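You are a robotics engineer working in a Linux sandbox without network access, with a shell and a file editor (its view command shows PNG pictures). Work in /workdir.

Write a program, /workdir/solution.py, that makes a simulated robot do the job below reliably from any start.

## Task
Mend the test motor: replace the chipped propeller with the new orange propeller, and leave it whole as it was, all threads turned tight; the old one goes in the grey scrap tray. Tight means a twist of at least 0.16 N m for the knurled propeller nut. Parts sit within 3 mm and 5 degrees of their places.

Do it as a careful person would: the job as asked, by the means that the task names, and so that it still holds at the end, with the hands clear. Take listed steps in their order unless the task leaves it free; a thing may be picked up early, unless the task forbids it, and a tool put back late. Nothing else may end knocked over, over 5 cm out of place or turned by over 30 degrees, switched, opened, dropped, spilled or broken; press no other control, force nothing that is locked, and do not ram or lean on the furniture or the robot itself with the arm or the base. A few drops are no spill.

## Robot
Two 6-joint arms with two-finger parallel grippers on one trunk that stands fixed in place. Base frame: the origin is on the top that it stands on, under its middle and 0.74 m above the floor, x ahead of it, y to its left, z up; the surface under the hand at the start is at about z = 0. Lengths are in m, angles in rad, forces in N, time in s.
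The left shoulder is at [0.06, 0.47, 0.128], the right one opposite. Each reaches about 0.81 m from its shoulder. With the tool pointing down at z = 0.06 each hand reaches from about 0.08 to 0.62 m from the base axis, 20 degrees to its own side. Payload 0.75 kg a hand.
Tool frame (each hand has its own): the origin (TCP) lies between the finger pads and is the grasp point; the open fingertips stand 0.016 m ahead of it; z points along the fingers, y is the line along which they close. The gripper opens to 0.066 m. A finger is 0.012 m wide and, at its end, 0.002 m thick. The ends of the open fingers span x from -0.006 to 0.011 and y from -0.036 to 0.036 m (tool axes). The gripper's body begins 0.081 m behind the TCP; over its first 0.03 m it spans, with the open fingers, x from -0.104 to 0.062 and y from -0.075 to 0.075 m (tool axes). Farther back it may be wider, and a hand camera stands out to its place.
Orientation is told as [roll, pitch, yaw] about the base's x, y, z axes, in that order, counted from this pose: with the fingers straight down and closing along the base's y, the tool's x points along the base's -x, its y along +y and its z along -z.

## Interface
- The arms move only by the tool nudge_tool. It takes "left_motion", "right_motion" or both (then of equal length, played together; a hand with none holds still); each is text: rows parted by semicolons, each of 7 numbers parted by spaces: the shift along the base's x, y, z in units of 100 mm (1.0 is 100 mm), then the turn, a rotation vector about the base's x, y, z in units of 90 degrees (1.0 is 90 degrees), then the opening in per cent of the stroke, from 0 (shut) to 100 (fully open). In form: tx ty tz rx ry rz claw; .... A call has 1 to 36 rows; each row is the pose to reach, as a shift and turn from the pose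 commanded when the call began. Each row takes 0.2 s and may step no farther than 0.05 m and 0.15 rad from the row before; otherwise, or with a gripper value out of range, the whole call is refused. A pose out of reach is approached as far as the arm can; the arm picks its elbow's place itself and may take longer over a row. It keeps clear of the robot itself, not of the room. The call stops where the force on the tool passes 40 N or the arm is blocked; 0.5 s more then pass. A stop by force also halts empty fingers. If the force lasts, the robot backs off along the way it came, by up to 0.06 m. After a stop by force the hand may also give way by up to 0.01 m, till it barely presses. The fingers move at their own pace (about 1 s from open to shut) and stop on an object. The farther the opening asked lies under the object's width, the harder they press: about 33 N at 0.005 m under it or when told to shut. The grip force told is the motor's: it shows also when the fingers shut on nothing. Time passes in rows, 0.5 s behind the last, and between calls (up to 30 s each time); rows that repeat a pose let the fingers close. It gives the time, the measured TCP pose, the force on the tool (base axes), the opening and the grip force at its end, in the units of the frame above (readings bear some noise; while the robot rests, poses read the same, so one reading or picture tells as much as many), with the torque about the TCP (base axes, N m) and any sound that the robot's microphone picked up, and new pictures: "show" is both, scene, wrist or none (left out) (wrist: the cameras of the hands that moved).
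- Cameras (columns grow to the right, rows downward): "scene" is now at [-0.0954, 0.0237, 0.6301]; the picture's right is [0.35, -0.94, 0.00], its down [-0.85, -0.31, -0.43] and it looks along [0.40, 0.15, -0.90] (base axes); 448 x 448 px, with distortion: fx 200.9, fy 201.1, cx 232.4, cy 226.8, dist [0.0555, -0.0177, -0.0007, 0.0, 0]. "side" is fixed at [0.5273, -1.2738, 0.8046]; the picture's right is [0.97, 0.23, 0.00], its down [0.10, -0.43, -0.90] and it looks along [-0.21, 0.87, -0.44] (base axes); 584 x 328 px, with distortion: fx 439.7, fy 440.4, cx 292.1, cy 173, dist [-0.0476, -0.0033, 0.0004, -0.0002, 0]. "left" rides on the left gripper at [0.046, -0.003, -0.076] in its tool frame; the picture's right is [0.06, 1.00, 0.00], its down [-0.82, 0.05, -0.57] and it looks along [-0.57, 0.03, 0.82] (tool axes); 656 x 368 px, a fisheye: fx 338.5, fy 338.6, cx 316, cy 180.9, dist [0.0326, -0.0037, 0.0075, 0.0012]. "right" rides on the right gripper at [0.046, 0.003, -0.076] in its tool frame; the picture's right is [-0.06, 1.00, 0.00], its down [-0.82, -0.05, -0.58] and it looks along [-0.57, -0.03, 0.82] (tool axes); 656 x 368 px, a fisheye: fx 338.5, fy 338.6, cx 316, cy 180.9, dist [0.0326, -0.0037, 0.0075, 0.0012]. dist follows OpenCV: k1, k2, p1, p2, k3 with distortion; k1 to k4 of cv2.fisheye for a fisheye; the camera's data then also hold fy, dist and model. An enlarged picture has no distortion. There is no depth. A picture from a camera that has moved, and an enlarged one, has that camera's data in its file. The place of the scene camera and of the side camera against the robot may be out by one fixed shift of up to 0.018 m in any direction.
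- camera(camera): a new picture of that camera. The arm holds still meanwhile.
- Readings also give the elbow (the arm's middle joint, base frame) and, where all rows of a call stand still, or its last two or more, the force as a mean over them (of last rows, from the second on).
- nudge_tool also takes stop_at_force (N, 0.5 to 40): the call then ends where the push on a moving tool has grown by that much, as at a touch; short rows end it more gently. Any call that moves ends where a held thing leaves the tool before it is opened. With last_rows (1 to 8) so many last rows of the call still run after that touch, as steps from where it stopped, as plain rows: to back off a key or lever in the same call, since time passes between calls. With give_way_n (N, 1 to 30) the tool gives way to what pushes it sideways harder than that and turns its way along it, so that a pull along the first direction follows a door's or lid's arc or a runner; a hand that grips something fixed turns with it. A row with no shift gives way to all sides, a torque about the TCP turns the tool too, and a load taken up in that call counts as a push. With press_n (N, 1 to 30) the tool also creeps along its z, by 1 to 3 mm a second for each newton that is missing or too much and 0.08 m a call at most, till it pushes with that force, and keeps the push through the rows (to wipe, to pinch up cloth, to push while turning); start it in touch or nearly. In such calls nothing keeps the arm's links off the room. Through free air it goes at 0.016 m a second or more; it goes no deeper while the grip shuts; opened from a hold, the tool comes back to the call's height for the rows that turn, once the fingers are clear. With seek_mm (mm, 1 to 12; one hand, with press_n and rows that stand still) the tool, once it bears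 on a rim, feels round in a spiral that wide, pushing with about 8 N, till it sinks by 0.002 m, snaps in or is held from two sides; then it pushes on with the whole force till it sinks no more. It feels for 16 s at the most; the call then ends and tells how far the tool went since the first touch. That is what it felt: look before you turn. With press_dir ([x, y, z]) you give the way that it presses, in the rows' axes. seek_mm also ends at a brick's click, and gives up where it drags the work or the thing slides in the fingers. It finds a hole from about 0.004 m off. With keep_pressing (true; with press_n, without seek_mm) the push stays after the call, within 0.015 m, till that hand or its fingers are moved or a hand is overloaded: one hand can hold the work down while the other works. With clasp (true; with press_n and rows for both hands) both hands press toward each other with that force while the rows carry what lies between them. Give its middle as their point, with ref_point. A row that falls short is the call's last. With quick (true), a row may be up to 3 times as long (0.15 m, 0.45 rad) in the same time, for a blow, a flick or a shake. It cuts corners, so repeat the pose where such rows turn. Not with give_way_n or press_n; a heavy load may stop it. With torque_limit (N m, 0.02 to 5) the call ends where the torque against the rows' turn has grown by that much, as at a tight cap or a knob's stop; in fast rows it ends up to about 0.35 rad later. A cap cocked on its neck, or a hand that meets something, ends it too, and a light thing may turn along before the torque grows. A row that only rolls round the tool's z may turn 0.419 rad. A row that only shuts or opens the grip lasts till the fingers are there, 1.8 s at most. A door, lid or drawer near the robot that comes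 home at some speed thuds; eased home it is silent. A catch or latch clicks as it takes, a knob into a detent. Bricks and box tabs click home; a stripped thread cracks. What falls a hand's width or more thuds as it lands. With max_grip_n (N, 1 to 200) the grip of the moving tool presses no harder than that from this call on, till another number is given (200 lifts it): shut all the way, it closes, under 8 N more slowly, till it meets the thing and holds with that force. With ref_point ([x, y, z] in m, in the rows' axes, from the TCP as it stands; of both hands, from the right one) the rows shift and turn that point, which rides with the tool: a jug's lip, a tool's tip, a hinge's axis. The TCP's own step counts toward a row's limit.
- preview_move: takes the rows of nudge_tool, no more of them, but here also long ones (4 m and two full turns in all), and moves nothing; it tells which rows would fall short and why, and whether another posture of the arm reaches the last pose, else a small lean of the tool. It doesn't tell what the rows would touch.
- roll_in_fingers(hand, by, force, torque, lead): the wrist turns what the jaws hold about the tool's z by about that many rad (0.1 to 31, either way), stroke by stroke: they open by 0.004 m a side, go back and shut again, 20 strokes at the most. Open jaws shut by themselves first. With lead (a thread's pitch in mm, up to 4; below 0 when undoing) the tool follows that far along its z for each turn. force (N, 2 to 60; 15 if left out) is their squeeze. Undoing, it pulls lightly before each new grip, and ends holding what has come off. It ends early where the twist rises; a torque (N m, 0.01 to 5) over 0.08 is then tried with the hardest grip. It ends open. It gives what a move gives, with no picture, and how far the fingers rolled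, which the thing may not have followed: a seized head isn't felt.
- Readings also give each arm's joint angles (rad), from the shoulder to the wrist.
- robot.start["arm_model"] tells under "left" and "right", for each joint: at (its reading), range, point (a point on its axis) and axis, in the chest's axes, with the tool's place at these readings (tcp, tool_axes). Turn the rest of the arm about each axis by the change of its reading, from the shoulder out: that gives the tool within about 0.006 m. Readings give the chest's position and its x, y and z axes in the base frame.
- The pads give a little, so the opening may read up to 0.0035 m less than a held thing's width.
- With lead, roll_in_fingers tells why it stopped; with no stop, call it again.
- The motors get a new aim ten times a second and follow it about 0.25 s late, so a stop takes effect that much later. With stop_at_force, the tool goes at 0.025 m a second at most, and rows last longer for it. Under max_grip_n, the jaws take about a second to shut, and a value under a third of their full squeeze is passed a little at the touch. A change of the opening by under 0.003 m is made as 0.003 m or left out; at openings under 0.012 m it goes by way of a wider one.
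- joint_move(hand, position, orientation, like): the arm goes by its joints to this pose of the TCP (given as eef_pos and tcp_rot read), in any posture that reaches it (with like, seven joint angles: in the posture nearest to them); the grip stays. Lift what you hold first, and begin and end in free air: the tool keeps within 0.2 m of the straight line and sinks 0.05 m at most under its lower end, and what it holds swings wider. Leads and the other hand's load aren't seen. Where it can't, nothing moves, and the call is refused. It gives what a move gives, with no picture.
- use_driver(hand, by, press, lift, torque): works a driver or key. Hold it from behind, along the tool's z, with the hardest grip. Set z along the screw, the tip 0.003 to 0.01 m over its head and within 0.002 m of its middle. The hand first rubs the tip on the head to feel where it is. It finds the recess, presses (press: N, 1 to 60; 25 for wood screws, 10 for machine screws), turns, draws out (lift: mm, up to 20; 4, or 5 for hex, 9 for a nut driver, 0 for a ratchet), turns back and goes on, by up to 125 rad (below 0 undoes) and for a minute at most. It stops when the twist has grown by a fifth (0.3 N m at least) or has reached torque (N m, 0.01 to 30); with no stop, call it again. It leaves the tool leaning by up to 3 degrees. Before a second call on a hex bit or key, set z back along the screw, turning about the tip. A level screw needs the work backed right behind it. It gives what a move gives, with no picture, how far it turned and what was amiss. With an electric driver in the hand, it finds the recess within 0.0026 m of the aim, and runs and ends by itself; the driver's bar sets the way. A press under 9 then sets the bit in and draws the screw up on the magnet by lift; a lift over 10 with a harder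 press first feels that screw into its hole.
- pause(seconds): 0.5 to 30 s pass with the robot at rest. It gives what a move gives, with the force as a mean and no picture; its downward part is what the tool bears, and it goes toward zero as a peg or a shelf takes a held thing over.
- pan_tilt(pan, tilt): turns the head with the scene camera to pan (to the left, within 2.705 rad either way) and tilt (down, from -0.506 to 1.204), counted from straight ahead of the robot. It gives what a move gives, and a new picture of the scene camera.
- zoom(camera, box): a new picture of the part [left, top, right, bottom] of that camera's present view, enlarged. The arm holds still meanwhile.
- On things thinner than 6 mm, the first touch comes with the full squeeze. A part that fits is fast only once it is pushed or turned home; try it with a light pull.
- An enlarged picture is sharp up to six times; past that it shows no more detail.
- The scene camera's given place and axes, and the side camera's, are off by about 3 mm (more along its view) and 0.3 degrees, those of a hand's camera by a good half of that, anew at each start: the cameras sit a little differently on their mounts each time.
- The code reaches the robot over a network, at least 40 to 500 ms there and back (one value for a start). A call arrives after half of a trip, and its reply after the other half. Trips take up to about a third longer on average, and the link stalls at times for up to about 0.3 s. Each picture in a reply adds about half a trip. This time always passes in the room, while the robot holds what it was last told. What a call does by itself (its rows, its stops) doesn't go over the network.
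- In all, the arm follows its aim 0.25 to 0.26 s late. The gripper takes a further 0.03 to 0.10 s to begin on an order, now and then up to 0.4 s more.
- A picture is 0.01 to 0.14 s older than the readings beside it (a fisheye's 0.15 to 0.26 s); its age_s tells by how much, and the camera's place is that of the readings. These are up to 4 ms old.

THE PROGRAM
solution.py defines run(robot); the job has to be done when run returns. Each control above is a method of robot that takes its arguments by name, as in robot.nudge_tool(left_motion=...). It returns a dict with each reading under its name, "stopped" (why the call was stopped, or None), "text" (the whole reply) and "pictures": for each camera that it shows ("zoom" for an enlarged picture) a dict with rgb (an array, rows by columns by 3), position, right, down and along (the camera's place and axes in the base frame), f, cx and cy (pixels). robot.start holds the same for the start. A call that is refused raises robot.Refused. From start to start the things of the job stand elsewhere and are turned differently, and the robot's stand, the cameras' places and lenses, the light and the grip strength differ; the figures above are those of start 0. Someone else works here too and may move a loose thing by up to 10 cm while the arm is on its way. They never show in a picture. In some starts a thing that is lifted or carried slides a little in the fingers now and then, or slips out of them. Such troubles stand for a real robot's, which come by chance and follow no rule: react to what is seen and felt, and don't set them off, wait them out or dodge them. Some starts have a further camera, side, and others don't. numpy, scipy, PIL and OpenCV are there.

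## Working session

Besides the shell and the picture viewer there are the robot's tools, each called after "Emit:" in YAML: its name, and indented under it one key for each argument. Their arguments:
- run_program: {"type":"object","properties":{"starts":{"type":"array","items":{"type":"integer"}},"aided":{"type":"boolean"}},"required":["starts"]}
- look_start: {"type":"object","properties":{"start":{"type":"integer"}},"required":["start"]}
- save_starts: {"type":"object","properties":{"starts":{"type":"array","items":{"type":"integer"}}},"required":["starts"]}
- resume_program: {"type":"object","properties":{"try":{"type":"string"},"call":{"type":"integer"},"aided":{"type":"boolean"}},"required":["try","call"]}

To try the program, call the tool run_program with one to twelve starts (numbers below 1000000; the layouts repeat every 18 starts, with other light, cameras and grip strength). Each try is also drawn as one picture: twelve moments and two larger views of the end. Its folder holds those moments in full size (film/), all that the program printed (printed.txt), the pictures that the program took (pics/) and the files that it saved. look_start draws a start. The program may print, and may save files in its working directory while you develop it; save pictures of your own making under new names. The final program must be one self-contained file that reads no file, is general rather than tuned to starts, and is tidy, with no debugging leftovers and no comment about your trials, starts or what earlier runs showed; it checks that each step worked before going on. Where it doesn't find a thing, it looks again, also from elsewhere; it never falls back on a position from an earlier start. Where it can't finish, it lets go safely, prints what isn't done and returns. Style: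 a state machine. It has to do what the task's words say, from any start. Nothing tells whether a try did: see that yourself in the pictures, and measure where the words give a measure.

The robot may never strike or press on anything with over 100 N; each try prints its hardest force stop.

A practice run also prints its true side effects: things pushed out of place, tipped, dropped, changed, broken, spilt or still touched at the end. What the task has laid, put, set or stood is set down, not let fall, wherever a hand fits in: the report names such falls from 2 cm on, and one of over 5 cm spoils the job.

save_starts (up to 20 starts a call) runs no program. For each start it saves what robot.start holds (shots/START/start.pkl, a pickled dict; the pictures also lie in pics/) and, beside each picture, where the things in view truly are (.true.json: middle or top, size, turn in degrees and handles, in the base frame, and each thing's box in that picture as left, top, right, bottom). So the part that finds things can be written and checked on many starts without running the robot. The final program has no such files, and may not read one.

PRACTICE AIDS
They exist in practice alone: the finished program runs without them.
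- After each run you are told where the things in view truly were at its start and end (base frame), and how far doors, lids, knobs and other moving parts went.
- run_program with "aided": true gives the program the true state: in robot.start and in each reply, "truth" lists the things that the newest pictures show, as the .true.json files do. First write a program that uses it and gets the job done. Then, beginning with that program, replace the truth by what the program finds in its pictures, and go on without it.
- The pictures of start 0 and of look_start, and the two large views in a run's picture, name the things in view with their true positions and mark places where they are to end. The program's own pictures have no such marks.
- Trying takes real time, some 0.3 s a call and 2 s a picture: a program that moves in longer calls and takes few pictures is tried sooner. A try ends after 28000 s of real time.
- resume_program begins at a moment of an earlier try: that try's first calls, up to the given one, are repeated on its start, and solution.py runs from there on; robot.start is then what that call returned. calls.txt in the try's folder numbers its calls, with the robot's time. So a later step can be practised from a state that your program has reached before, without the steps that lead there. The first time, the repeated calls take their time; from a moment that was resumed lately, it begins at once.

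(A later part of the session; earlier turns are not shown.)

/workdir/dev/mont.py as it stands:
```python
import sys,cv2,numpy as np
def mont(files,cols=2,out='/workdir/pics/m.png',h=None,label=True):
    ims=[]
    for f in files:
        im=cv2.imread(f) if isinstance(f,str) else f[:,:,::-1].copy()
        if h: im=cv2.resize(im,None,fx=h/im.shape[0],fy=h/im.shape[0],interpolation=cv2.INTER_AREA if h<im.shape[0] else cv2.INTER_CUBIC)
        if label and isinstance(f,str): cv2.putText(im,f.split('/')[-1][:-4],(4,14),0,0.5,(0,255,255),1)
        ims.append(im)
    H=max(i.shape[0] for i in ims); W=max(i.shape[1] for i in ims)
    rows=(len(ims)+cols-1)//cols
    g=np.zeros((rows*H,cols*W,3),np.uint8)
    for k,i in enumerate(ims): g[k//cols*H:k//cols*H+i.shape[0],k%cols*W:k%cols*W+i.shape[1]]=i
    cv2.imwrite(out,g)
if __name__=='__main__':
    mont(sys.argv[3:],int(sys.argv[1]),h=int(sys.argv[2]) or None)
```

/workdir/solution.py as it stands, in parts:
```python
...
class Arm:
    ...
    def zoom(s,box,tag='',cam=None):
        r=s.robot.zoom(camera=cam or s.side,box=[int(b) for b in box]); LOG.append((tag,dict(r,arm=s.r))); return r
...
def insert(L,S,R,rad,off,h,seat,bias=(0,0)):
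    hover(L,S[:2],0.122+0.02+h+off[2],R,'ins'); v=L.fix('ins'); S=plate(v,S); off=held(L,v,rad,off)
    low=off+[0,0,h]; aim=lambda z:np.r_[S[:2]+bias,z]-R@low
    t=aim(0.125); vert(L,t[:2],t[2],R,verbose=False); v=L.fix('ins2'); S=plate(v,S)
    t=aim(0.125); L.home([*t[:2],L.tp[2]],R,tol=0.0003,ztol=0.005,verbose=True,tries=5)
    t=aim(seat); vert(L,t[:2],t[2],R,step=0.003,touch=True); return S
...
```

```bash
mkdir -p /workdir/dev/sol; cd /workdir/dev/sol
cat > p0_head.py <<'E'
"""Replace the chipped propeller of the test motor, with the left arm.

The grid of the cutting mat tells where the hand's camera truly is, so all places
are kept in the frame of that grid.  Lengths are in m, angles in rad, forces in N.
"""
import math
from dataclasses import dataclass

import cv2
import numpy as np
from scipy.spatial.transform import Rotation

UP = np.array([0.0, 0.0, 1.0])
FINGERS_DOWN = np.diag([-1.0, 1.0, -1.0])


class Trouble(Exception):
    """A step did not work out."""


# ---------------------------------------------------------------- geometry

def turn_by(vector):
    return Rotation.from_rotvec(vector).as_matrix()


def turn_of(matrix):
    return Rotation.from_matrix(matrix).as_rotvec()


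def tool_axes(yaw, lean=(0, 0, 0)):
    return turn_by(lean) @ turn_by(yaw * UP) @ FINGERS_DOWN


def yaw_of(axes):
    return math.atan2(-axes[0, 1], axes[1, 1])


def heading(yaw):
    return np.array([math.cos(yaw), math.sin(yaw), 0.0])


def bearing(vector):
    return math.atan2(vector[1], vector[0])


def nearest(angle, to=0.0, period=2 * math.pi):
    return to + (angle - to + period / 2) % period - period / 2


def at(place, z):
    return np.array([place[0], place[1], z], float)


def apart(a, b):
    return math.hypot(a[0] - b[0], a[1] - b[1])


def robust_fit(residuals, scale, prior, start=None):
    """Least squares that shrugs off outliers; the unknowns are drawn toward zero by their prior."""
    pull = 1 / np.asarray(prior, float) ** 2
    x = np.zeros(len(pull)) if start is None else np.array(start, float)
    for k in range(8):
        r = residuals(x)
        slope = np.column_stack([(residuals(x + 1e-5 * e) - r) / 1e-5 for e in np.eye(len(x))])
        weight = 1 / (1 + (r / (scale * max(1.0, 4 / (1 + k)))) ** 2) ** 2 / scale ** 2
        weighted = (slope * weight[:, None]).T
        x -= np.linalg.solve(weighted @ slope + np.diag(pull), weighted @ r + pull * x)
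    return x, residuals(x)


E
cat > p1_view.py <<'E'
# ---------------------------------------------------------------- cameras

class View:
    """A picture with its lens and the camera's pose."""

    def __init__(self, picture):
        self.rgb = np.asarray(picture["rgb"])
        self.size = np.array(self.rgb.shape[1::-1])
        self.place = np.array(picture["position"], float)
        u, _, vt = np.linalg.svd(np.column_stack([picture[k] for k in ("right", "down", "along")]))
        self.axes = u @ vt
        self.focal = np.array([picture["f"], picture.get("fy", picture["f"])], float)
        self.centre = np.array([picture["cx"], picture["cy"]], float)
        self.model = picture.get("model")
        self.dist = picture.get("dist")
        self.tone = 50 * np.log(self.rgb.astype(np.float32) + 12)

    def pixels(self, points):
        """Pixels of points given in the camera's axes."""
        x, y, z = np.moveaxis(points, -1, 0)
        if self.model == "fisheye":
            r = np.hypot(x, y) + 1e-12
            t = np.arctan2(r, z)
            gain = t * np.polyval([*self.dist[3::-1], 1], t * t) / r
            u, v = x * gain, y * gain
        else:
            u, v = x / np.maximum(z, 1e-4), y / np.maximum(z, 1e-4)
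            if self.model:
                k1, k2, p1, p2, k3 = self.dist
                r2 = np.minimum(u * u + v * v, 3.0)
                gain = np.polyval([k3, k2, k1, 1], r2)
                u, v = (u * gain + 2 * p1 * u * v + p2 * (r2 + 2 * u * u),
                        v * gain + 2 * p2 * u * v + p1 * (r2 + 2 * v * v))
        return np.stack([u, v], -1) * self.focal + self.centre

    def project(self, points):
        return self.pixels((np.asarray(points, float) - self.place) @ self.axes)

    def shows(self, pixels, margin=0):
        return np.all((pixels >= margin) & (pixels <= self.size - 1 - margin), axis=-1)

    def along_ray(self, point, z):
        """The point at height z that looks the same as the given one."""
        ray = point - self.place
        return self.place + ray * (z - self.place[2]) / ray[2]

    def outline(self, points, tangents):
        """Pixels and unit normals of points on a curve."""
        pixels = self.project(points)
        step = self.project(points + 1e-4 * tangents) - pixels
        step /= np.linalg.norm(step, axis=1, keepdims=True) + 1e-12
        return pixels, np.column_stack([step[:, 1], -step[:, 0]])


def sample(image, pixels, border=cv2.BORDER_REPLICATE):
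    pixels = np.asarray(pixels, np.float32)
    return cv2.remap(image, pixels[..., 0], pixels[..., 1], cv2.INTER_LINEAR, borderMode=border)


class Plan:
    """A level square, on which pictures are drawn as seen from above."""

    def __init__(self, view, centre, half, cell):
        self.cell = cell
        steps = np.arange(-round(half / cell), round(half / cell) + 1) * cell
        self.x, self.y = np.meshgrid(centre[0] + steps, centre[1] + steps, indexing="ij")
        self.z = centre[2]
        self.pixels = view.project(np.dstack([self.x, self.y, np.full_like(self.x, self.z)]))
        self.seen = view.shows(self.pixels)

    def draw(self, image):
        return sample(image, self.pixels)

    def distance(self, place):
        return np.hypot(self.x - place[0], self.y - place[1])

    def best(self, score):
        k = np.unravel_index(score.argmax(), score.shape)
        return np.array([self.x[k], self.y[k], self.z]), float(score[k])


def is_green(rgb):
    r, g, b = cv2.split(cv2.GaussianBlur(rgb.astype(np.float32), (0, 0), 1.2) + 2)
    return (g > 1.17 * r) & (g > b) & (b > 0.5 * g) & (g > 25)


E
cat > p2_grid.py <<'E'
# ---------------------------------------------------------------- the mat's grid

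FINE, COARSE = 0.01, 0.05


def grid_lines(view):
    """Two layers: how much lighter the mat is than its surroundings, and where it shows."""
    mask = cv2.erode(is_green(view.rgb).astype(np.uint8), np.ones((5, 5), np.uint8)).astype(np.float32)
    grey = view.rgb.astype(np.float32).sum(2) + 10
    base = cv2.GaussianBlur(grey * mask, (0, 0), 4) / (cv2.GaussianBlur(mask, (0, 0), 4) + 1e-4)
    return np.dstack([np.clip(grey / (base + 1e-3) - 1, -0.15, 0.25) * mask, mask])


def grid_patches(view, lines, on_mat, cells):
    """Windowed patches of the mat from above: middle, x values, y values and line pattern."""
    middle = np.round(view.place + view.axes[:, 2] * view.place[2] * 0.6, 3)
    plan = Plan(view, at(middle, 0), 0.24, 0.001)
    both = plan.draw(lines) * (plan.seen & on_mat(plan.x, plan.y))[..., None]
    window = np.outer(*[np.hanning(cells + 2)[1:-1]] * 2)
    starts = range(0, len(both) - cells, cells // 2)
    for i in starts:
        for j in starts:
            pattern, weight = (both[i:i + cells, j:j + cells, k] * window for k in (0, 1))
            total = weight.sum()
            if total > 0.45 * window.sum():
                xs, ys = plan.x[i:i + cells, 0], plan.y[0, j:j + cells]
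                middle = np.array([weight.sum(1) @ xs, weight.sum(0) @ ys, 0]) / total
                yield middle, xs, ys, (pattern - weight * pattern.sum() / total) / total


def on_table(view, change, rays):
    """Where rays meet the table, once the camera is shifted and turned by change."""
    place, rays = view.place + change[:3], rays @ (turn_by(change[3:]) @ view.axes).T
    return place[:2] - rays[:, :2] * (place[2] / rays[:, 2])[:, None]


def move_view(view, change):
    view.place, view.axes = view.place + change[:3], turn_by(change[3:]) @ view.axes


def match_line_spacing(view, lines, on_mat):
    """Set the camera's height and axes by the spacing and direction of the lines."""
    sweep, found = np.arange(-24.0, 25.0), []
    for middle, xs, ys, pattern in grid_patches(view, lines, on_mat, 56):
        for axis in (0, 1):
            fx, fy = sweep + (axis == 0) / FINE, sweep + (axis == 1) / FINE
            power = np.abs(np.exp(-2j * np.pi * np.outer(fx, xs)) @ pattern @ np.exp(-2j * np.pi * np.outer(ys, fy)))
            i, j = np.unravel_index(power.argmax(), power.shape)
            if 0 < min(i, j) and max(i, j) < len(sweep) - 1 and power[i, j] > 0.002:
                found.append([*middle, axis, fx[i] + peak_offset(*power[i - 1:i + 2, j]),
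                              fy[j] + peak_offset(*power[i, j - 1:j + 2])])
    if len(found) < 8:
        return False
    found = np.array(found)
    pick = np.arange(len(found)), found[:, 3].astype(int)
    rays = [(found[:, :3] + step - view.place) @ view.axes for step in ([0, 0, 0], [0.002, 0, 0], [0, 0.002, 0])]

    def residuals(x):
        here, along_x, along_y = (on_table(view, np.r_[0, 0, x], r)[pick] / (0.002 * FINE) for r in rays)
        return np.r_[along_x - here - found[:, 4], along_y - here - found[:, 5]]

    move_view(view, np.r_[0, 0, robust_fit(residuals, 1.5, [0.015, 0.1, 0.1, 0.1])[0]])
    return True


def match_line_places(view, lines, on_mat):
    """Move the camera till the fine lines lie on whole centimetres; gives the share that does."""
    patches = list(grid_patches(view, lines, on_mat, 36))
    if len(patches) < 6:
        return 0.0
    middles = np.array([patch[0] for patch in patches])
    waves = np.array([[pattern.sum(1) @ np.exp(2j * np.pi * xs / FINE), pattern.sum(0) @ np.exp(2j * np.pi * ys / FINE)]
                      for _, xs, ys, pattern in patches])
    weight = np.minimum(np.abs(waves) / (np.median(np.abs(waves)) + 1e-12), 1.3)
    common = np.angle((np.exp(1j * np.angle(waves)) * weight).sum(0)) * FINE / (2 * np.pi)
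    wanted = middles[:, :2] - np.angle(waves) * FINE / (2 * np.pi) + common
    rays = (middles - view.place) @ view.axes
    change, left = robust_fit(lambda x: (nearest(on_table(view, x, rays) - wanted, 0, FINE) * weight).ravel(),
                              0.0004, [0.02, 0.02, 0.01, 0.05, 0.05, 0.05])
    move_view(view, change - np.r_[common, 0, 0, 0, 0])
    return float(np.mean(np.abs(left) < 0.0008 * weight.ravel()))


def match_coarse_lines(view, lines, on_mat):
    """Shift the camera by whole fine cells till the bold lines lie on multiples of their spacing."""
    count = round(COARSE / FINE)
    votes = np.zeros((2, count))
    for _, xs, ys, pattern in grid_patches(view, lines, on_mat, 36):
        for axis, (values, profile) in enumerate(((xs, pattern.sum(1)), (ys, pattern.sum(0)))):
            line = np.round(values / FINE).astype(int)
            close = np.abs(values / FINE - line) < 0.16
            np.add.at(votes[axis], line[close] % count, profile[close])
    view.place = view.place - at(votes.argmax(1) * FINE, 0)


def register(view, on_mat):
    """Correct a view's pose by the grid; where that fails, it stays as it was."""
    place, axes, lines = view.place, view.axes, grid_lines(view)
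    if all(match_line_spacing(view, lines, on_mat) for _ in range(2)):
        share = [match_line_places(view, lines, on_mat) for _ in range(3)][-1]
        if share > 0.75:
            match_coarse_lines(view, lines, on_mat)
            view.place = at(nearest(view.place[:2], place[:2], COARSE), view.place[2])
            return True
    view.place, view.axes = place, axes
    return False


E
cat > p3_edges.py <<'E'
# ---------------------------------------------------------------- edges and shapes

def peak_offset(before, peak, after):
    return 0.5 * (before - after) / np.minimum(before - 2 * peak + after, -1e-12)


def fit_edges(view, model, prior, reaches, rising=False):
    """Fit the unknowns of model, which gives pixels and normals, to the picture's edges.

    Gives the unknowns and the share of the outline that lies on an edge.
    """
    image, x, share = cv2.GaussianBlur(view.tone, (0, 0), 0.8), np.zeros(len(prior)), 0.0
    for reach in reaches:
        pixels, normals = model(x)
        steps = np.arange(-reach - 1, reach + 1.01, 0.5)
        across = sample(image, pixels[:, None] + steps[None, :, None] * normals[:, None])
        steps, rise = steps[2:-2], across[:, 4:] - across[:, :-4]
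        rise = rise.mean(2) if rising else np.linalg.norm(rise, axis=2)
        k = np.clip((rise * np.exp(-0.5 * (steps / reach / 1.2) ** 2)).argmax(1), 1, len(steps) - 2)
        before, peak, after = (rise[np.arange(len(k)), k + j] for j in (-1, 0, 1))
        good = (peak > 4) & (peak >= before) & (peak >= after) & view.shows(pixels, reach)
        if good.sum() < 8:
            return x, 0.0
        edge = pixels + (steps[k] + 0.5 * peak_offset(before, peak, after))[:, None] * normals
        x, left = robust_fit(lambda x: ((model(x)[0] - edge) * normals).sum(1)[good], max(0.7, reach / 4), prior, x)
        share = float(np.sum(np.abs(left) < max(1.2, reach / 3)) / len(good))
    return x, share


def polyline(corners, counts):
    """Points and tangents along straight edges."""
    points, tangents = [], []
    for a, b, count in zip(corners, corners[1:], counts):
        points.append(a + np.linspace(0.08, 0.92, count)[:, None] * (b - a))
        tangents.append(np.tile((b - a) / np.linalg.norm(b - a), (count, 1)))
    return np.vstack(points), np.vstack(tangents)


def rectangle(centre, yaw, half_length, half_width):
    along, across = heading(yaw) * half_length, heading(yaw + math.pi / 2) * half_width
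    corners = [centre + i * along + j * across for i, j in ((1, 1), (-1, 1), (-1, -1), (1, -1), (1, 1))]
    return polyline(corners, [round(half / 0.0015) for half in (half_length, half_width) * 2])


def circles(centre, radii, count=72):
    angles = np.arange(count) * 2 * math.pi / count
    spokes = np.column_stack([np.cos(angles), np.sin(angles), 0 * angles])
    return np.vstack([centre + r * spokes for r in radii]), np.tile(np.cross(UP, spokes), (len(radii), 1))


def edge_field(view, plan):
    """Edge directions from above, as vectors of the doubled angle whose length levels off at one."""
    image = cv2.GaussianBlur(plan.draw(view.tone), (0, 0), 1.3)
    gx, gy = (cv2.Sobel(image, cv2.CV_32F, j, i, scale=1.3 / 8) for i, j in ((1, 0), (0, 1)))
    strength = ((gx * gx + gy * gy).sum(2) + 4) / (plan.seen + np.float32(1e-9))
    return (gx * gx - gy * gy).sum(2) / strength, (2 * gx * gy).sum(2) / strength


def votes(field, cell, points, tangents):
    """For each place of a plan, how well an outline round it follows the edges (up to one)."""
    half = int(np.abs(points[:, :2]).max() / cell) + 3
    index = tuple((np.round(points[:, :2] / cell).astype(int) + half).T)
    tx, ty = tangents[:, 0], tangents[:, 1]
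    total = 0
    for layer, wanted in zip(field, (ty * ty - tx * tx, -2 * tx * ty)):
        kernel = np.zeros((2 * half + 1,) * 2, np.float32)
        np.add.at(kernel, index, wanted / len(points))
        total = total + cv2.filter2D(layer, -1, cv2.GaussianBlur(kernel, (0, 0), 0.6), borderType=cv2.BORDER_CONSTANT)
    return total


E
cat > p5_arm.py <<'E'
# ---------------------------------------------------------------- the arm

JOINTS = [0, 1, 3, 4, 5, 6]
SHOULDER, ELBOW, ROLL = 1, 2, 5
STRETCH = 0.596          # farthest the wrist may be from the shoulder
HAND_LENGTH = 0.2        # from the wrist to the TCP


class Arm:
    """An arm steered by its joints, so that their sag and friction can be made up for.

    place and axes are the tool's true pose: the reading with the error that the camera last showed.
    """

    def __init__(self, robot, side):
        self.robot, self.side = robot, side
        model = robot.start["arm_model"][side]
        chest, frame = np.array(robot.start["chest position"]), np.array(robot.start["chest axes"]).T
        self.pivots = chest + np.array(model["point"])[JOINTS] @ frame.T
        self.hinges = np.array(model["axis"])[JOINTS] @ frame.T
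        self.hinges /= np.linalg.norm(self.hinges, axis=1, keepdims=True)
        self.rest = np.array(model["at"])[JOINTS]
        self.rest_place = chest + frame @ model["tcp"]
        self.rest_axes = Rotation.from_matrix(frame @ np.array(model["tool_axes"]).T).as_matrix()
        self.shoulder = self.pivots[SHOULDER]
        self.place_error, self.axes_error = np.zeros(3), np.eye(3)
        self.learnt_lag = np.zeros((2, 6))
        self.opening = 100
        self.note(robot.start)
        self.aim = self.joints.copy()

    def note(self, reply):
        def read(name):
            return np.array(reply[f"{self.side}_{name}"], float)

        self.read_place = read("eef_pos")
        self.read_axes = Rotation.from_euler("xyz", read("tcp_rot")).as_matrix() @ FINGERS_DOWN
        self.joints = self.solve(self.read_place, self.read_axes, read("joint angles")[JOINTS])
        self.force, self.twist = read("force"), float(read("wrist_torque")[2])
        self.width = float(read("gripper_width"))

    @property
    def place(self):
        return self.read_place + self.place_error

    @property
    def axes(self):
        return self.axes_error @ self.read_axes

    def forward(self, joints):
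        """The tool's place and axes, and their slopes, at these joint angles."""
        axes, shift, pivots, hinges = np.eye(3), np.zeros(3), [], []
        for pivot, hinge, change in zip(self.pivots, self.hinges, joints - self.rest):
            pivots.append(axes @ pivot + shift)
            hinges.append(axes @ hinge)
            turn = turn_by(hinge * change)
            shift, axes = shift + axes @ (pivot - turn @ pivot), axes @ turn
        place = axes @ self.rest_place + shift
        return place, axes @ self.rest_axes, np.hstack([np.cross(hinges, place - np.array(pivots)), hinges]).T

    def solve(self, place, axes, joints):
        joints = joints.copy()
        for _ in range(40):
            here, facing, slopes = self.forward(joints)
            error = np.r_[place - here, turn_of(axes @ facing.T)]
            if np.abs(error).max() < 1e-6:
                break
            step = np.linalg.solve(slopes.T @ slopes + 1e-6 * np.eye(6), slopes.T @ error)
            joints += step * min(1.0, 0.2 / np.abs(step).max())
        return joints

    def posture(self, place, axes):
        """Joint angles that put the tool truly at this pose."""
        seed = self.joints.copy()
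        seed[0] = -bearing(place - self.shoulder)
        seed[ROLL] = nearest(yaw_of(axes) + seed[0])
        return self.solve(place - self.place_error, self.axes_error.T @ axes, seed)

    def lean_for(self, place, way=None):
        """The least turn from upright that brings a place within reach, the fingertips going out that way."""
        out = heading(bearing(place - self.shoulder))
        way = out if way is None else way * np.sign(way @ out)
        for angle in np.arange(0, 0.6, 0.005):
            lean = angle * np.cross(way, UP)
            wrist = place - self.place_error + HAND_LENGTH * self.axes_error.T @ turn_by(lean) @ UP
            if np.linalg.norm(wrist - self.shoulder) < STRETCH:
                return lean
        raise Trouble("a place is out of reach")

    def lags(self, joints):
        """How far each joint's aim leads it when it moves backward (first row) or forward."""
        far = apart(self.forward(joints)[0], self.shoulder) - 0.26
        sag = np.array([-0.7, -11 - 60 * far, -7.5, 0, 1.5, 0]) / 1000
        friction = np.array([2.9, 14 + 25 * far, 8.5, 2.5, 5, 3]) / 1000
        return np.array([sag - friction, sag + friction]) + self.learnt_lag

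    def command(self, aim):
        place, axes, _ = self.forward(aim)
        self.aim = aim
        try:
            reply = self.robot.joint_move(
                hand=self.side, position=place.tolist(), like=np.insert(aim, 2, 0).tolist(),
                orientation=Rotation.from_matrix(axes @ FINGERS_DOWN).as_euler("xyz").tolist())
        except self.robot.Refused as refusal:
            raise Trouble(f"a move was refused ({refusal})")
        self.note(reply)
        if reply["stopped"]:
            raise Trouble(f"a move was stopped ({reply['stopped']})")

    def step(self, place, axes):
        """One move toward a pose.  Joints that need not move rest in the middle of their friction."""
        move = self.posture(place, axes) - self.joints
        slopes = self.forward(self.joints)[2] * np.array([5, 5, 1, 0.15, 0.15, 0.15])[:, None]
        free = np.ones(6, bool)
        for joint, least in ((SHOULDER, 0.003), (ELBOW, 0.002)):
            if abs(move[joint]) < least:
                free[joint] = False
                move[free] += np.linalg.lstsq(slopes[:, free], slopes[:, joint] * move[joint], rcond=None)[0]
                move[joint] = 0
        move[np.abs(move) < np.array([0.0004, 0, 0, 0.001, 0.001, 0.003])] = 0
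        goal = self.joints + move
        lags = self.lags(goal)
        self.command(goal + np.where(move == 0, lags.mean(0), np.where(move > 0, lags[1], lags[0])))
        missed = np.clip(goal - self.joints, -0.01, 0.01) * np.where(np.abs(move) < 0.05, 0.8, 0.3)
        self.learnt_lag += np.array([move < 0, move > 0]) * missed

    def relax(self):
        """Aim where the arm is, so that it neither pushes nor sinks."""
        self.command(self.joints + self.lags(self.joints).mean(0))

    def settle(self, place, axes, within=0.0004, height=0.001, tries=8):
        for _ in range(tries):
            if (apart(place, self.place) < within and abs(place[2] - self.place[2]) < height
                    and np.linalg.norm(turn_of(axes @ self.axes.T)) < 0.01 + 5 * within):
                return True
            self.step(place, axes)
        return False


E
cat > ../t1.py <<'E'
import pickle
np.set_printoptions(precision=4, suppress=True, linewidth=200)
def run(robot):
    L=Arm(robot,'left'); out=[]
    d=np.array([0.28,-0.42,0.28])-robot.start['right_eef_pos']
    if robot.start['right_eef_pos'][1]>-0.35:
        robot.nudge_tool(right_motion=';'.join('%f %f %f 0 0 0 100'%tuple(d*10*i/12) for i in range(1,13)))
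    L.step(np.array([0.26,0.40,0.30]),tool_axes(0))
    r=robot.pan_tilt(pan=0.33,tilt=1.0); v=View(r['pictures']['scene'])
    uv=v.project([[x,y,0] for x in (0.1,0.58) for y in (-0.22,0.5)]); c=(uv.min(0)+uv.max(0))/2; h=(uv.max(0)-uv.min(0)).max()/2
    r=robot.zoom(camera='scene',box=[int(x) for x in (*(c-h),*(c+h))])
    T={o['name']:o for o in r['truth']}; out.append(('scene',r))
    S=np.array(T['motor test stand']['centre'])
    c=v.project(S); h=40
    out.append(('scenez',robot.zoom(camera='scene',box=[int(x) for x in (*(c-h),*(c+h))])))
    out.append(('park',robot.camera(camera='left')))
    yaw=bearing(S-L.shoulder)
    P=at(S,0.22); R=tool_axes(yaw,L.lean_for(P)); L.step(at(L.place,0.24)*0.5+P*0.5,R); L.step(P,R)
    out.append(('hover',robot.camera(camera='left')))
    rng=np.random.default_rng(1)
    P=at(S,0.185)
    R=tool_axes(yaw,L.lean_for(P+[0,0,0.035]))
    for k in range(6):
        Q=P+rng.normal(size=3)*[0.002,0.002,0.001]*(k>0); e=[]
        for i in range(8):
            L.step(Q,R); d=Q-L.place; e.append('%.1f/%.1f'%(1000*np.hypot(*d[:2]),1000*d[2]))
            if np.hypot(*d[:2])<0.0004 and abs(d[2])<0.001: break
        print(k,' '.join(e),np.round(turn_of(R@L.axes.T)*1000))
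    for sg in (1,-1):
        e=[]
        for i in range(10):
            Q=Q+[0,0,0.003*sg]; L.step(Q,R); d=Q-L.place; e.append('%.1f/%.1f/%.0f'%(1000*np.hypot(*d[:2]),1000*d[2],L.force[2]))
        print(sg,' '.join(e))
    print(np.round(L.learnt_lag*1000,1).tolist())
    out.append(('low',robot.camera(camera='left')))
    pickle.dump(out,open('log.pkl','wb'))
E
cat p0_head.py p1_view.py p2_grid.py p3_edges.py p5_arm.py ../t1.py > /workdir/solution.py
```

```text
(no output)
```

Emit:
run_program:
  starts: [19,23,27]
  aided: true

```text
start 19: the program ran to its end; ended at 44 s after 53 calls; force stops 0; side effects: none; picture: runs/027_start19/film.png
truly, at the start (base frame, m): motor test stand middle [0.273, 0.125, 0.061], turned -114.0 degrees; orange propeller middle [0.361, 0.307, 0.006], turned -30.0 degrees; white spinner cone middle [0.273, 0.125, 0.115], turned -114.0 degrees; chipped propeller middle [0.277, 0.134, 0.083], turned -114.0 degrees; scrap top [0.241, -0.099, 0.004], turned -62.0 degrees; grey scrap tray middle [0.241, -0.099, 0.011], turned -62.0 degrees; yellow supply lead middle [0.316, -0.251, 0.003]; yellow plug middle [0.355, -0.29, 0.006], turned -90.0 degrees; leaflet middle [0.621, 0.043, 0.133], turned -93.0 degrees; white plug middle [0.374, -0.343, 0.006], turned -90.0 degrees; white lead middle [0.279, -0.395, 0.002]
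truly, at the end (base frame, m): motor test stand middle [0.273, 0.125, 0.061], turned -114.0 degrees; orange propeller middle [0.361, 0.307, 0.006], turned -30.0 degrees; white spinner cone middle [0.273, 0.125, 0.115], turned -114.0 degrees; chipped propeller middle [0.277, 0.134, 0.083], turned -114.0 degrees; scrap top [0.241, -0.099, 0.004], turned -62.0 degrees; grey scrap tray middle [0.241, -0.099, 0.011], turned -62.0 degrees; white lead middle [0.279, -0.395, 0.002]; white plug middle [0.374, -0.447, 0.006], turned -90.0 degrees; red plug middle [0.378, -0.493, 0.006], turned -90.0 degrees; white plug middle [0.374, -0.343, 0.006], turned -90.0 degrees; yellow plug middle [0.355, -0.29, 0.006], turned -90.0 degrees; yellow supply lead middle [0.316, -0.251, 0.003]; leaflet middle [0.621, 0.043, 0.133], turned -93.0 degrees; purple hard-case pack middle [0.472, -0.625, 0.028], turned -90.0 degrees
0 0.8/0.0 0.0/1.1 1.0/-2.7 0.1/-1.3 0.1/1.7 0.2/0.6 [-3.  1. -2.]
1 0.6/0.7 0.7/-0.5 1.6/-0.7 0.8/0.4 0.5/0.6 0.5/0.4 1.0/0.4 0.7/-0.7 [-1.  2. -3.]
2 0.3/-0.0 [ 0.  0. -3.]
3 0.9/0.1 0.3/0.1 [-7. -1. -1.]
4 0.3/-0.4 [-5.  2.  5.]
5 1.5/-0.5 0.5/-0.3 0.7/-0.2 1.0/0.0 0.3/0.0 [4. 7. 1.]
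1 0.6/1.0/-5 0.7/1.1/-5 0.8/-1.3/-5 0.3/0.8/-4 0.2/-1.2/-5 0.4/-1.3/-5 0.2/0.8/-4 0.5/-0.1/-5 1.0/1.1/-4 0.9/0.8/-5
-1 1.3/0.5/4 0.7/-1.4/2 0.2/-0.5/4 0.3/0.9/4 0.4/1.2/3 0.7/-1.5/3 0.7/-1.2/4 0.5/0.8/4 0.5/-1.8/2 0.7/1.7/4
[[-0.8, -3.4, 0.3, -0.0, -5.1, -4.0], [1.8, -1.2, 3.4, 1.6, 0.1, 3.4]]

start 23: the program ran to its end; ended at 52 s after 61 calls; force stops 0; side effects: none; picture: runs/027_start23/film.png
truly, at the start (base frame, m): motor test stand middle [0.388, 0.048, 0.061], turned -82.0 degrees; orange propeller middle [0.255, 0.214, 0.006], turned 178.0 degrees; white spinner cone middle [0.388, 0.048, 0.115], turned -82.0 degrees; chipped propeller middle [0.386, 0.058, 0.083], turned -82.0 degrees; scrap top [0.194, -0.119, 0.004], turned -84.0 degrees; grey scrap tray middle [0.194, -0.119, 0.011], turned -84.0 degrees; yellow supply lead middle [0.266, -0.25, 0.003]; yellow plug middle [0.305, -0.29, 0.006], turned -90.0 degrees; leaflet middle [0.597, 0.072, 0.133], turned -92.0 degrees; white plug middle [0.325, -0.343, 0.006], turned -90.0 degrees; white lead middle [0.229, -0.395, 0.002]; white plug middle [0.325, -0.447, 0.006], turned -90.0 degrees
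truly, at the end (base frame, m): motor test stand middle [0.388, 0.048, 0.061], turned -82.0 degrees; orange propeller middle [0.255, 0.214, 0.006], turned 178.0 degrees; white spinner cone middle [0.388, 0.048, 0.115], turned -82.0 degrees; chipped propeller middle [0.386, 0.058, 0.083], turned -82.0 degrees; scrap top [0.194, -0.119, 0.004], turned -84.0 degrees; leaflet middle [0.597, 0.072, 0.133], turned -92.0 degrees; white plug middle [0.325, -0.447, 0.006], turned -90.0 degrees; white lead middle [0.229, -0.395, 0.002]; red plug middle [0.328, -0.493, 0.006], turned -90.0 degrees; white plug middle [0.325, -0.343, 0.006], turned -90.0 degrees; yellow plug middle [0.305, -0.29, 0.006], turned -90.0 degrees; grey scrap tray middle [0.194, -0.119, 0.011], turned -84.0 degrees; yellow supply lead middle [0.266, -0.25, 0.003]; purple hard-case pack middle [0.422, -0.625, 0.028], turned -90.0 degrees
0 0.4/-0.8 1.1/0.7 1.6/-3.5 1.3/0.0 1.0/0.2 0.4/0.0 1.3/-0.9 0.2/1.2 [ 0.  0. -2.]
1 0.8/-0.8 0.3/-0.9 [ 0. -0.  1.]
2 1.4/1.8 3.9/-1.0 2.5/2.1 0.2/-1.6 0.6/1.3 0.1/1.1 0.2/0.6 [ 1. -1. -2.]
3 0.6/2.2 0.4/-1.9 0.3/-0.7 [ 0. -0.  1.]
4 0.5/-0.3 1.4/-1.9 0.1/-0.3 [2. 2. 1.]
5 1.4/1.9 0.7/-2.5 1.0/0.3 0.5/0.2 0.6/0.2 1.6/0.2 0.7/1.0 1.0/-4.0 [ 1.  3. -2.]
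1 2.5/2.3/-4 1.0/2.6/-6 0.7/1.4/-7 0.6/0.8/-6 0.4/3.3/-4 0.2/0.2/-8 0.5/-1.7/-8 1.2/-0.5/-8 0.7/1.0/-5 0.2/-1.5/-9
-1 0.7/2.5/7 0.0/-1.7/4 0.6/-2.3/7 0.6/-0.4/6 0.6/0.1/5 0.9/0.4/6 0.2/-0.6/-5 0.5/-2.9/5 0.2/2.2/6 0.1/-0.6/5
[[-0.3, 1.6, 1.3, 4.0, 1.0, -1.9], [-1.2, 1.8, 0.4, 0.5, -2.9, -0.2]]

start 27: the program ran to its end; ended at 56 s after 55 calls; force stops 0; side effects: none; picture: runs/027_start27/film.png
truly, at the start (base frame, m): motor test stand middle [0.444, 0.047, 0.061], turned -98.0 degrees; orange propeller middle [0.198, 0.113, 0.006], turned 167.0 degrees; white spinner cone middle [0.444, 0.047, 0.115], turned -98.0 degrees; chipped propeller middle [0.446, 0.056, 0.083], turned -98.0 degrees; scrap top [0.294, -0.122, 0.004], turned -88.0 degrees; grey scrap tray middle [0.294, -0.122, 0.011], turned -88.0 degrees; yellow supply lead middle [0.316, -0.25, 0.003]; yellow plug middle [0.355, -0.29, 0.006], turned -90.0 degrees; white plug middle [0.375, -0.343, 0.006], turned -90.0 degrees; leaflet middle [0.653, 0.069, 0.133], turned -90.0 degrees; white lead middle [0.279, -0.395, 0.002]
truly, at the end (base frame, m): motor test stand middle [0.444, 0.047, 0.061], turned -98.0 degrees; orange propeller middle [0.198, 0.113, 0.006], turned 167.0 degrees; white spinner cone middle [0.444, 0.047, 0.115], turned -98.0 degrees; chipped propeller middle [0.446, 0.056, 0.083], turned -98.0 degrees; scrap top [0.294, -0.122, 0.004], turned -88.0 degrees; leaflet middle [0.653, 0.069, 0.133], turned -90.0 degrees; white lead middle [0.279, -0.395, 0.002]; grey scrap tray middle [0.294, -0.122, 0.011], turned -88.0 degrees; white plug middle [0.375, -0.447, 0.006], turned -90.0 degrees; red plug middle [0.378, -0.493, 0.006], turned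 -90.0 degrees; white plug middle [0.375, -0.343, 0.006], turned -90.0 degrees; yellow plug middle [0.355, -0.29, 0.006], turned -90.0 degrees; yellow supply lead middle [0.316, -0.25, 0.003]; purple hard-case pack middle [0.472, -0.625, 0.028], turned -90.0 degrees
0 0.9/-2.5 0.9/-2.4 0.8/0.2 2.2/-0.6 0.5/-0.2 1.1/-0.3 0.4/-0.3 0.4/-0.5 [2. 2. 3.]
1 1.6/-0.8 0.4/-1.0 [ 2. -1. -4.]
2 0.8/0.2 0.2/0.3 [-1. -1. -0.]
3 0.7/-0.2 0.7/-0.7 0.2/-1.1 0.1/0.2 [-1. -1. -1.]
4 0.7/2.0 0.4/-1.1 0.2/-0.9 [4. 3. 1.]
5 1.2/0.8 1.4/-1.3 0.6/2.7 0.9/-1.1 0.8/-1.1 0.1/-0.6 [1. 1. 1.]
1 0.1/-2.9/-7 0.7/3.7/-8 0.9/-0.9/-5 0.4/-0.3/2 0.6/2.2/-7 0.5/2.1/-8 0.4/1.0/-8 0.7/1.9/-8 0.6/-3.9/-7 0.7/-1.3/2
-1 0.5/-4.1/-1 1.0/1.2/4 0.8/-0.3/6 0.4/1.6/8 0.1/-0.4/5 0.5/-1.0/6 0.3/0.3/5 1.5/-0.1/6 0.2/1.0/2 0.8/0.0/2
[[2.2, 2.5, -2.9, 0.0, -2.1, 0.8], [0.9, 6.7, -0.3, 0.4, -0.3, 0.3]]
```

```bash
cd /workdir/dev; cat > sol.py <<'E'
import glob,sys,json,pickle
for _f in sorted(glob.glob('/workdir/dev/sol/p*.py')): exec(open(_f).read())
from mont import mont
np.set_printoptions(precision=4, suppress=True, linewidth=200)
def load(f):
    d=json.load(open(f[:-4]+'.json')); d['rgb']=cv2.imread(f)[:,:,::-1].copy(); return View(d)
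E
cat > b4.py <<'E'
exec(open('sol.py').read())
lg=pickle.load(open('../runs/026_start22/log.pkl','rb'))
m=lg[0][1]
class Rb: pass
rb=Rb(); r0=[r for t,r in lg if t=='jm'][0]; rb.start=dict(r0,arm_model={'left':m})
L=Arm(rb,'left')
n=0
for t,r in lg:
    if t!='jm': continue
    n+=1
    if not 2<n<40: continue
    L.note(r); aim=L.solve(r['cp'],r['cR'],L.joints)
    if n==3: q0=L.joints.copy()
    print(np.round((aim-q0)*1000,1)[[0,1,2,4]],np.round((L.joints-q0)*1000,1)[[0,1,2,4]],np.round((aim-L.joints)*1000,1)[[0,1,2,4]],np.round(np.array(r['left_joint angles'])[[0,1,3,5]]*1000),r['left_force'])
E
python3 b4.py
```

```text
[  1.   -3.2 -17.7  11. ] [0. 0. 0. 0.] [  1.   -3.2 -17.7  11. ] [ 951.  382. 1178. 1593.] [-5.2, 7.8, -2.8]
[  1.   -2.6 -31.9  24.7] [  0.5  -1.1 -13.9  17. ] [  0.6  -1.6 -18.    7.6] [ 953.  382. 1162. 1607.] [-7.1, 11.1, -4.7]
[  1.   -1.8 -46.5  38.5] [  0.5   0.8 -32.6  31.8] [  0.6  -2.6 -14.    6.7] [ 953.  384. 1147. 1623.] [-6.9, 10.6, -5.7]
[  1.   -0.8 -61.5  52.4] [  0.3   2.3 -45.3  45. ] [  0.8  -3.1 -16.2   7.5] [ 953.  386. 1133. 1637.] [-7.4, 11.0, -5.3]
[  1.    0.5 -76.9  66.5] [  0.8   2.5 -58.3  57.8] [  0.3  -2.  -18.6   8.8] [ 953.  386. 1119. 1649.] [-7.5, 10.7, -5.3]
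[  1.    2.1 -92.7  80.8] [  0.7   4.5 -77.5  74.9] [  0.3  -2.5 -15.2   5.8] [ 953.  387. 1101. 1665.] [-7.5, 10.6, -4.8]
[   1.     3.9 -109.    95.2] [  0.9   4.  -88.6  84.7] [  0.2  -0.1 -20.3  10.5] [ 953.  387. 1087. 1677.] [-7.6, 11.1, -5.7]
[   1.     5.9 -125.6  109.8] [   1.1    6.2 -103.6   99.3] [ -0.1  -0.3 -22.1  10.5] [ 953.  389. 1073. 1691.] [-7.3, 10.5, -5.8]
[   1.     8.3 -142.8  124.6] [   1.1    9.  -124.1  115. ] [ -0.   -0.7 -18.7   9.6] [ 953.  393. 1052. 1709.] [-7.8, 10.9, -5.9]
[   1.    11.  -160.5  139.6] [   1.    12.3 -143.6  133.3] [  0.   -1.3 -16.9   6.3] [ 953.  394. 1037. 1724.] [-8.5, 10.5, -6.3]
[   1.     8.3 -142.8  124.6] [   1.1   13.3 -142.9  128.6] [-0.1 -5.   0.1 -4. ] [ 953.  396. 1037. 1719.] [2.0, -2.2, 4.6]
[   1.     5.9 -125.6  109.8] [   0.9   13.5 -130.1  115.6] [ 0.1 -7.6  4.5 -5.8] [ 953.  396. 1049. 1705.] [1.3, -1.5, 5.2]
[   1.     3.9 -109.    95.2] [   0.7   13.2 -106.5   97.3] [ 0.4 -9.4 -2.5 -2.1] [ 953.  396. 1073. 1688.] [2.8, -4.1, 4.3]
[  1.    2.1 -92.7  80.8] [  1.1  14.3 -93.4  84.1] [ -0.1 -12.2   0.6  -3.4] [ 953.  396. 1087. 1674.] [3.0, -4.2, 5.5]
[  1.    0.5 -76.9  66.5] [  1.2  14.7 -78.3  71.6] [ -0.1 -14.2   1.4  -5.1] [ 953.  396. 1103. 1662.] [3.2, -3.6, 4.5]
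[  1.   -0.8 -61.5  52.4] [  1.6  14.4 -60.7  54.4] [ -0.5 -15.1  -0.8  -1.9] [ 953.  396. 1119. 1644.] [3.6, -4.6, 4.5]
[  1.   -1.8 -46.5  38.5] [  1.4  13.1 -44.   39.9] [ -0.3 -14.9  -2.5  -1.5] [ 953.  396. 1133. 1632.] [4.2, -5.4, 3.4]
[  1.   -2.6 -31.9  24.7] [  1.4  12.5 -28.1  24.6] [ -0.3 -15.2  -3.8   0.1] [ 953.  396. 1148. 1618.] [4.7, -5.4, 4.4]
[  1.   -3.2 -17.7  11. ] [  1.1  14.2 -14.1  10.9] [ -0.  -17.5  -3.6   0.1] [ 953.  396. 1166. 1602.] [4.3, -5.2, 3.9]
[ 1.  -3.6 -3.8 -2.5] [ 1.  12.8 -0.5 -1.3] [  0.  -16.4  -3.3  -1.2] [ 953.  396. 1178. 1590.] [4.3, -5.3, 3.1]
[ -2.4   1.  -10.9   0. ] [ 0.9 13.   0.5 -2.5] [ -3.4 -12.  -11.4   2.5] [ 953.  396. 1180. 1588.] [-4.7, 5.8, -1.9]
[ -5.9   5.6 -18.1   2.6] [-1.4 14.5 -1.9 -1.6] [ -4.5  -8.9 -16.2   4.2] [ 951.  396. 1178. 1588.] [-6.7, 8.4, -4.2]
[ -9.4  10.3 -25.4   5.2] [-5.5 12.8 -9.9 -0.9] [ -3.8  -2.5 -15.5   6.1] [ 948.  396. 1168. 1590.] [-7.3, 10.6, -4.0]
[-12.8  15.  -32.8   7.9] [ -9.8  16.  -16.1   2. ] [ -3.   -1.  -16.8   5.9] [ 942.  398. 1162. 1592.] [-8.0, 9.4, -4.1]
[-16.2  19.8 -40.3  10.7] [-11.4  20.5 -24.7   5.2] [ -4.8  -0.7 -15.6   5.4] [ 941.  403. 1154. 1597.] [-8.8, 11.1, -4.0]
[-19.6  24.6 -47.9  13.4] [-15.7  27.7 -34.2   8.4] [ -3.9  -3.1 -13.8   5.1] [ 937.  410. 1145. 1599.] [-7.8, 11.3, -4.0]
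[-16.2  19.8 -40.3  10.7] [-15.8  28.3 -34.7   8.4] [-0.5 -8.5 -5.6  2.3] [ 935.  410. 1145. 1599.] [-0.1, -0.2, 3.0]
[-12.8  15.  -32.8   7.9] [-14.2  27.7 -30.7   7. ] [  1.4 -12.7  -2.1   0.9] [ 937.  410. 1147. 1599.] [3.8, -2.8, 4.6]
[ -9.4  10.3 -25.4   5.2] [-11.1  27.1 -25.    6.9] [  1.7 -16.8  -0.4  -1.6] [ 941.  410. 1152. 1599.] [4.5, -5.6, 3.7]
[ -5.9   5.6 -18.1   2.6] [ -8.3  28.7 -15.1   4.4] [  2.4 -23.1  -3.   -1.8] [ 944.  410. 1164. 1595.] [5.6, -6.9, 4.8]
[ -2.4   1.  -10.9   0. ] [-4.2 28.9 -9.3  2.4] [  1.8 -27.9  -1.6  -2.4] [ 948.  410. 1169. 1593.] [6.3, -7.3, 3.1]
[ 1.  -3.6 -3.8 -2.5] [-1.  28.  -2.  -1.1] [  2.  -31.7  -1.8  -1.4] [ 951.  410. 1178. 1588.] [7.3, -10.0, 3.2]
[ -1.4 -10.    6.1  -6.1] [-1.2 28.2  5.3 -3.4] [ -0.3 -38.2   0.8  -2.6] [ 951.  410. 1185. 1588.] [7.8, -11.1, 2.4]
[ -4.  -16.3  15.9  -9.5] [-1.2 27.3 14.5 -7.7] [ -2.8 -43.6   1.5  -1.8] [ 951.  410. 1194. 1583.] [8.8, -12.5, 3.6]
[ -6.5 -22.6  25.6 -12.9] [ -3.5  20.9  28.  -13.8] [ -3.  -43.5  -2.4   0.9] [ 949.  403. 1206. 1578.] [8.4, -12.8, 2.3]
[ -9.  -28.9  35.2 -16.2] [ -6.   14.5  35.3 -14.8] [ -3.  -43.3  -0.2  -1.4] [ 946.  398. 1213. 1578.] [8.7, -11.9, 3.0]
[-11.6 -35.   44.7 -19.5] [ -8.4   9.3  44.5 -16.8] [ -3.2 -44.4   0.2  -2.7] [ 944.  391. 1225. 1573.] [9.0, -12.0, 2.3]
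```

```bash
cd /workdir/dev; cat > b5.py <<'E'
exec(open('sol.py').read())
for run in ('026_start22','026_start45'):
  lg=pickle.load(open(f'../runs/{run}/log.pkl','rb'))
  J=[r for t,r in lg if t=='jm']
  for i in range(3,len(J)):
    if all(np.allclose(J[i]['cp'],J[i-k]['cp']) for k in (1,2,3)):
        for r in J[i-3:i+1]: print(r['time_s'],r['left_eef_pos'],r['left_tcp_rot'],r['left_force'],r['left_joint angles'])
        print()
print(J[10]['text'])
E
python3 b5.py | cut -c1-220 | head -44
```

```text
41.9 [0.3301, 0.0922, 0.1829] [0.002, 0.016, -1.0] [-6.5, 8.6, -4.7] [0.951, 0.384, 0.0, 1.192, -0.003, 1.583, -0.051]
42.7 [0.3301, 0.092, 0.1831] [0.002, 0.014, -1.0] [-5.9, 8.6, -4.2] [0.951, 0.384, 0.0, 1.19, -0.003, 1.583, -0.051]
43.5 [0.3301, 0.0919, 0.1832] [0.002, 0.014, -1.0] [-5.9, 8.3, -3.5] [0.951, 0.384, 0.0, 1.19, -0.003, 1.583, -0.051]
44.3 [0.3301, 0.0918, 0.1833] [0.002, 0.014, -1.0] [-5.6, 7.3, -3.6] [0.951, 0.384, 0.0, 1.189, -0.003, 1.583, -0.051]

42.7 [0.3301, 0.092, 0.1831] [0.002, 0.014, -1.0] [-5.9, 8.6, -4.2] [0.951, 0.384, 0.0, 1.19, -0.003, 1.583, -0.051]
43.5 [0.3301, 0.0919, 0.1832] [0.002, 0.014, -1.0] [-5.9, 8.3, -3.5] [0.951, 0.384, 0.0, 1.19, -0.003, 1.583, -0.051]
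44.3 [0.3301, 0.0918, 0.1833] [0.002, 0.014, -1.0] [-5.6, 7.3, -3.6] [0.951, 0.384, 0.0, 1.189, -0.003, 1.583, -0.051]
45.1 [0.3301, 0.0917, 0.1834] [0.002, 0.014, -1.0] [-4.3, 7.2, -4.3] [0.951, 0.384, 0.0, 1.189, -0.003, 1.583, -0.049]

84.4 [0.2803, -0.0174, 0.1137] [0.005, 0.012, -1.002] [-6.7, 14.8, -3.2] [1.147, 0.693, 0.0, 0.901, -0.003, 1.56, 0.145]
85.2 [0.2803, -0.0175, 0.1137] [0.005, 0.012, -1.002] [-6.8, 14.5, -3.3] [1.147, 0.695, 0.0, 0.901, -0.003, 1.56, 0.145]
86.1 [0.2802, -0.0176, 0.1138] [0.005, 0.012, -1.002] [-5.6, 13.0, -2.3] [1.148, 0.695, 0.0, 0.899, -0.003, 1.56, 0.145]
86.9 [0.2802, -0.0177, 0.1138] [0.005, 0.012, -1.002] [-5.2, 12.2, -2.5] [1.148, 0.695, 0.0, 0.899, -0.003, 1.56, 0.145]

127.9 [0.2953, 0.3626, 0.064] [-0.009, 0.019, -1.002] [-2.2, 2.6, -2.7] [0.429, -0.145, 0.0, 2.318, -0.003, 0.991, -0.571]
128.7 [0.2956, 0.3625, 0.0642] [-0.009, 0.018, -1.002] [-2.5, 1.3, -1.7] [0.429, -0.145, 0.0, 2.318, -0.003, 0.991, -0.571]
129.5 [0.2958, 0.3623, 0.0643] [-0.009, 0.018, -1.002] [-2.0, 1.7, -2.5] [0.429, -0.145, 0.0, 2.316, -0.003, 0.991, -0.571]
130.3 [0.2958, 0.3623, 0.0647] [-0.009, 0.018, -1.002] [-2.0, 1.5, -1.4] [0.429, -0.145, 0.0, 2.316, -0.003, 0.991, -0.571]

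44.0 [0.3302, 0.0921, 0.1835] [0.0, 0.014, -1.002] [-8.0, 11.4, -4.4] [0.951, 0.384, 0.0, 1.189, -0.002, 1.583, -0.052]
44.9 [0.3303, 0.0919, 0.1836] [0.0, 0.014, -1.002] [-6.7, 11.4, -4.8] [0.951, 0.384, 0.0, 1.189, -0.002, 1.585, -0.052]
45.7 [0.3303, 0.0917, 0.1838] [0.0, 0.014, -1.002] [-6.4, 10.5, -5.4] [0.951, 0.384, 0.0, 1.187, -0.002, 1.585, -0.052]
46.6 [0.3303, 0.0916, 0.1839] [0.0, 0.014, -1.002] [-5.8, 9.3, -4.3] [0.951, 0.384, 0.0, 1.187, -0.002, 1.585, -0.052]

44.9 [0.3303, 0.0919, 0.1836] [0.0, 0.014, -1.002] [-6.7, 11.4, -4.8] [0.951, 0.384, 0.0, 1.189, -0.002, 1.585, -0.052]
45.7 [0.3303, 0.0917, 0.1838] [0.0, 0.014, -1.002] [-6.4, 10.5, -5.4] [0.951, 0.384, 0.0, 1.187, -0.002, 1.585, -0.052]
46.6 [0.3303, 0.0916, 0.1839] [0.0, 0.014, -1.002] [-5.8, 9.3, -4.3] [0.951, 0.384, 0.0, 1.187, -0.002, 1.585, -0.052]
47.5 [0.3302, 0.0915, 0.1841] [0.0, 0.014, -1.002] [-6.4, 8.3, -4.0] [0.951, 0.384, 0.0, 1.187, -0.002, 1.585, -0.052]

88.9 [0.281, -0.0168, 0.1123] [0.003, 0.016, -1.002] [-6.3, 17.3, -4.0] [1.145, 0.696, 0.0, 0.901, -0.002, 1.562, 0.143]
89.8 [0.2809, -0.0173, 0.1123] [0.003, 0.016, -1.002] [-7.0, 16.4, -4.1] [1.147, 0.698, 0.0, 0.897, -0.002, 1.564, 0.143]
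90.7 [0.2807, -0.0175, 0.1124] [0.003, 0.016, -1.002] [-6.0, 14.3, -3.5] [1.147, 0.698, 0.0, 0.897, -0.002, 1.564, 0.143]
91.5 [0.2807, -0.0177, 0.1125] [0.003, 0.016, -1.002] [-6.2, 13.9, -3.4] [1.147, 0.7, 0.0, 0.895, -0.002, 1.564, 0.143]

134.8 [0.2954, 0.3632, 0.065] [-0.01, 0.018, -1.002] [-5.4, 2.8, -2.4] [0.426, -0.148, 0.0, 2.316, -0.002, 0.995, -0.576]
135.7 [0.2956, 0.3629, 0.0652] [-0.01, 0.018, -1.002] [-4.2, 2.8, -2.3] [0.428, -0.148, 0.0, 2.316, -0.002, 0.995, -0.574]
136.5 [0.2958, 0.3627, 0.0654] [-0.01, 0.016, -1.002] [-4.3, 2.7, -1.1] [0.428, -0.148, 0.0, 2.314, -0.002, 0.995, -0.574]
137.4 [0.2962, 0.3627, 0.0654] [-0.009, 0.016, -1.002] [-3.0, 2.0, -0.8] [0.428, -0.148, 0.0, 2.314, -0.002, 0.995, -0.574]

time_s: 13.7
left_eef_pos: [0.3298, 0.0911, 0.2191]
left_tcp_rot: [0.0, 0.014, -0.996]
left_force: [-7.7, 12.2, -5.9]
```

```bash
cd /workdir/dev; cat > t2.py <<'E'
np.set_printoptions(precision=1, suppress=True, linewidth=200)
def run(robot):
    L=Arm(robot,'left')
    P=np.array([0.33,0.15,0.22]); R=tool_axes(-0.9); L.step(P,R); L.step(P,R); L.relax()
    for j,st,n,pre in ((2,0.001,20,0.02),(2,0.005,12,0),(2,-0.015,10,0),(0,0.001,20,0.008),(4,0.002,16,0.012),(1,0.002,16,0.03)):
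        e=np.eye(6)[j]; L.command(L.aim+e*pre); q0=L.joints.copy(); o=[]; oth=[]
        for i in range(n):
            L.command(L.aim+e*st); o.append((L.joints-q0)[j]*1000); oth.append(np.abs(np.delete(L.joints-q0,[j,3,5])).max()*1000)
        print(j,st,np.diff([0]+o),'lag',round((L.aim-L.joints)[j]*1000,1),'others',round(max(oth),1))
        L.relax()
E
cat sol/p*.py t2.py > /workdir/solution.py
```

```text
(no output)
```

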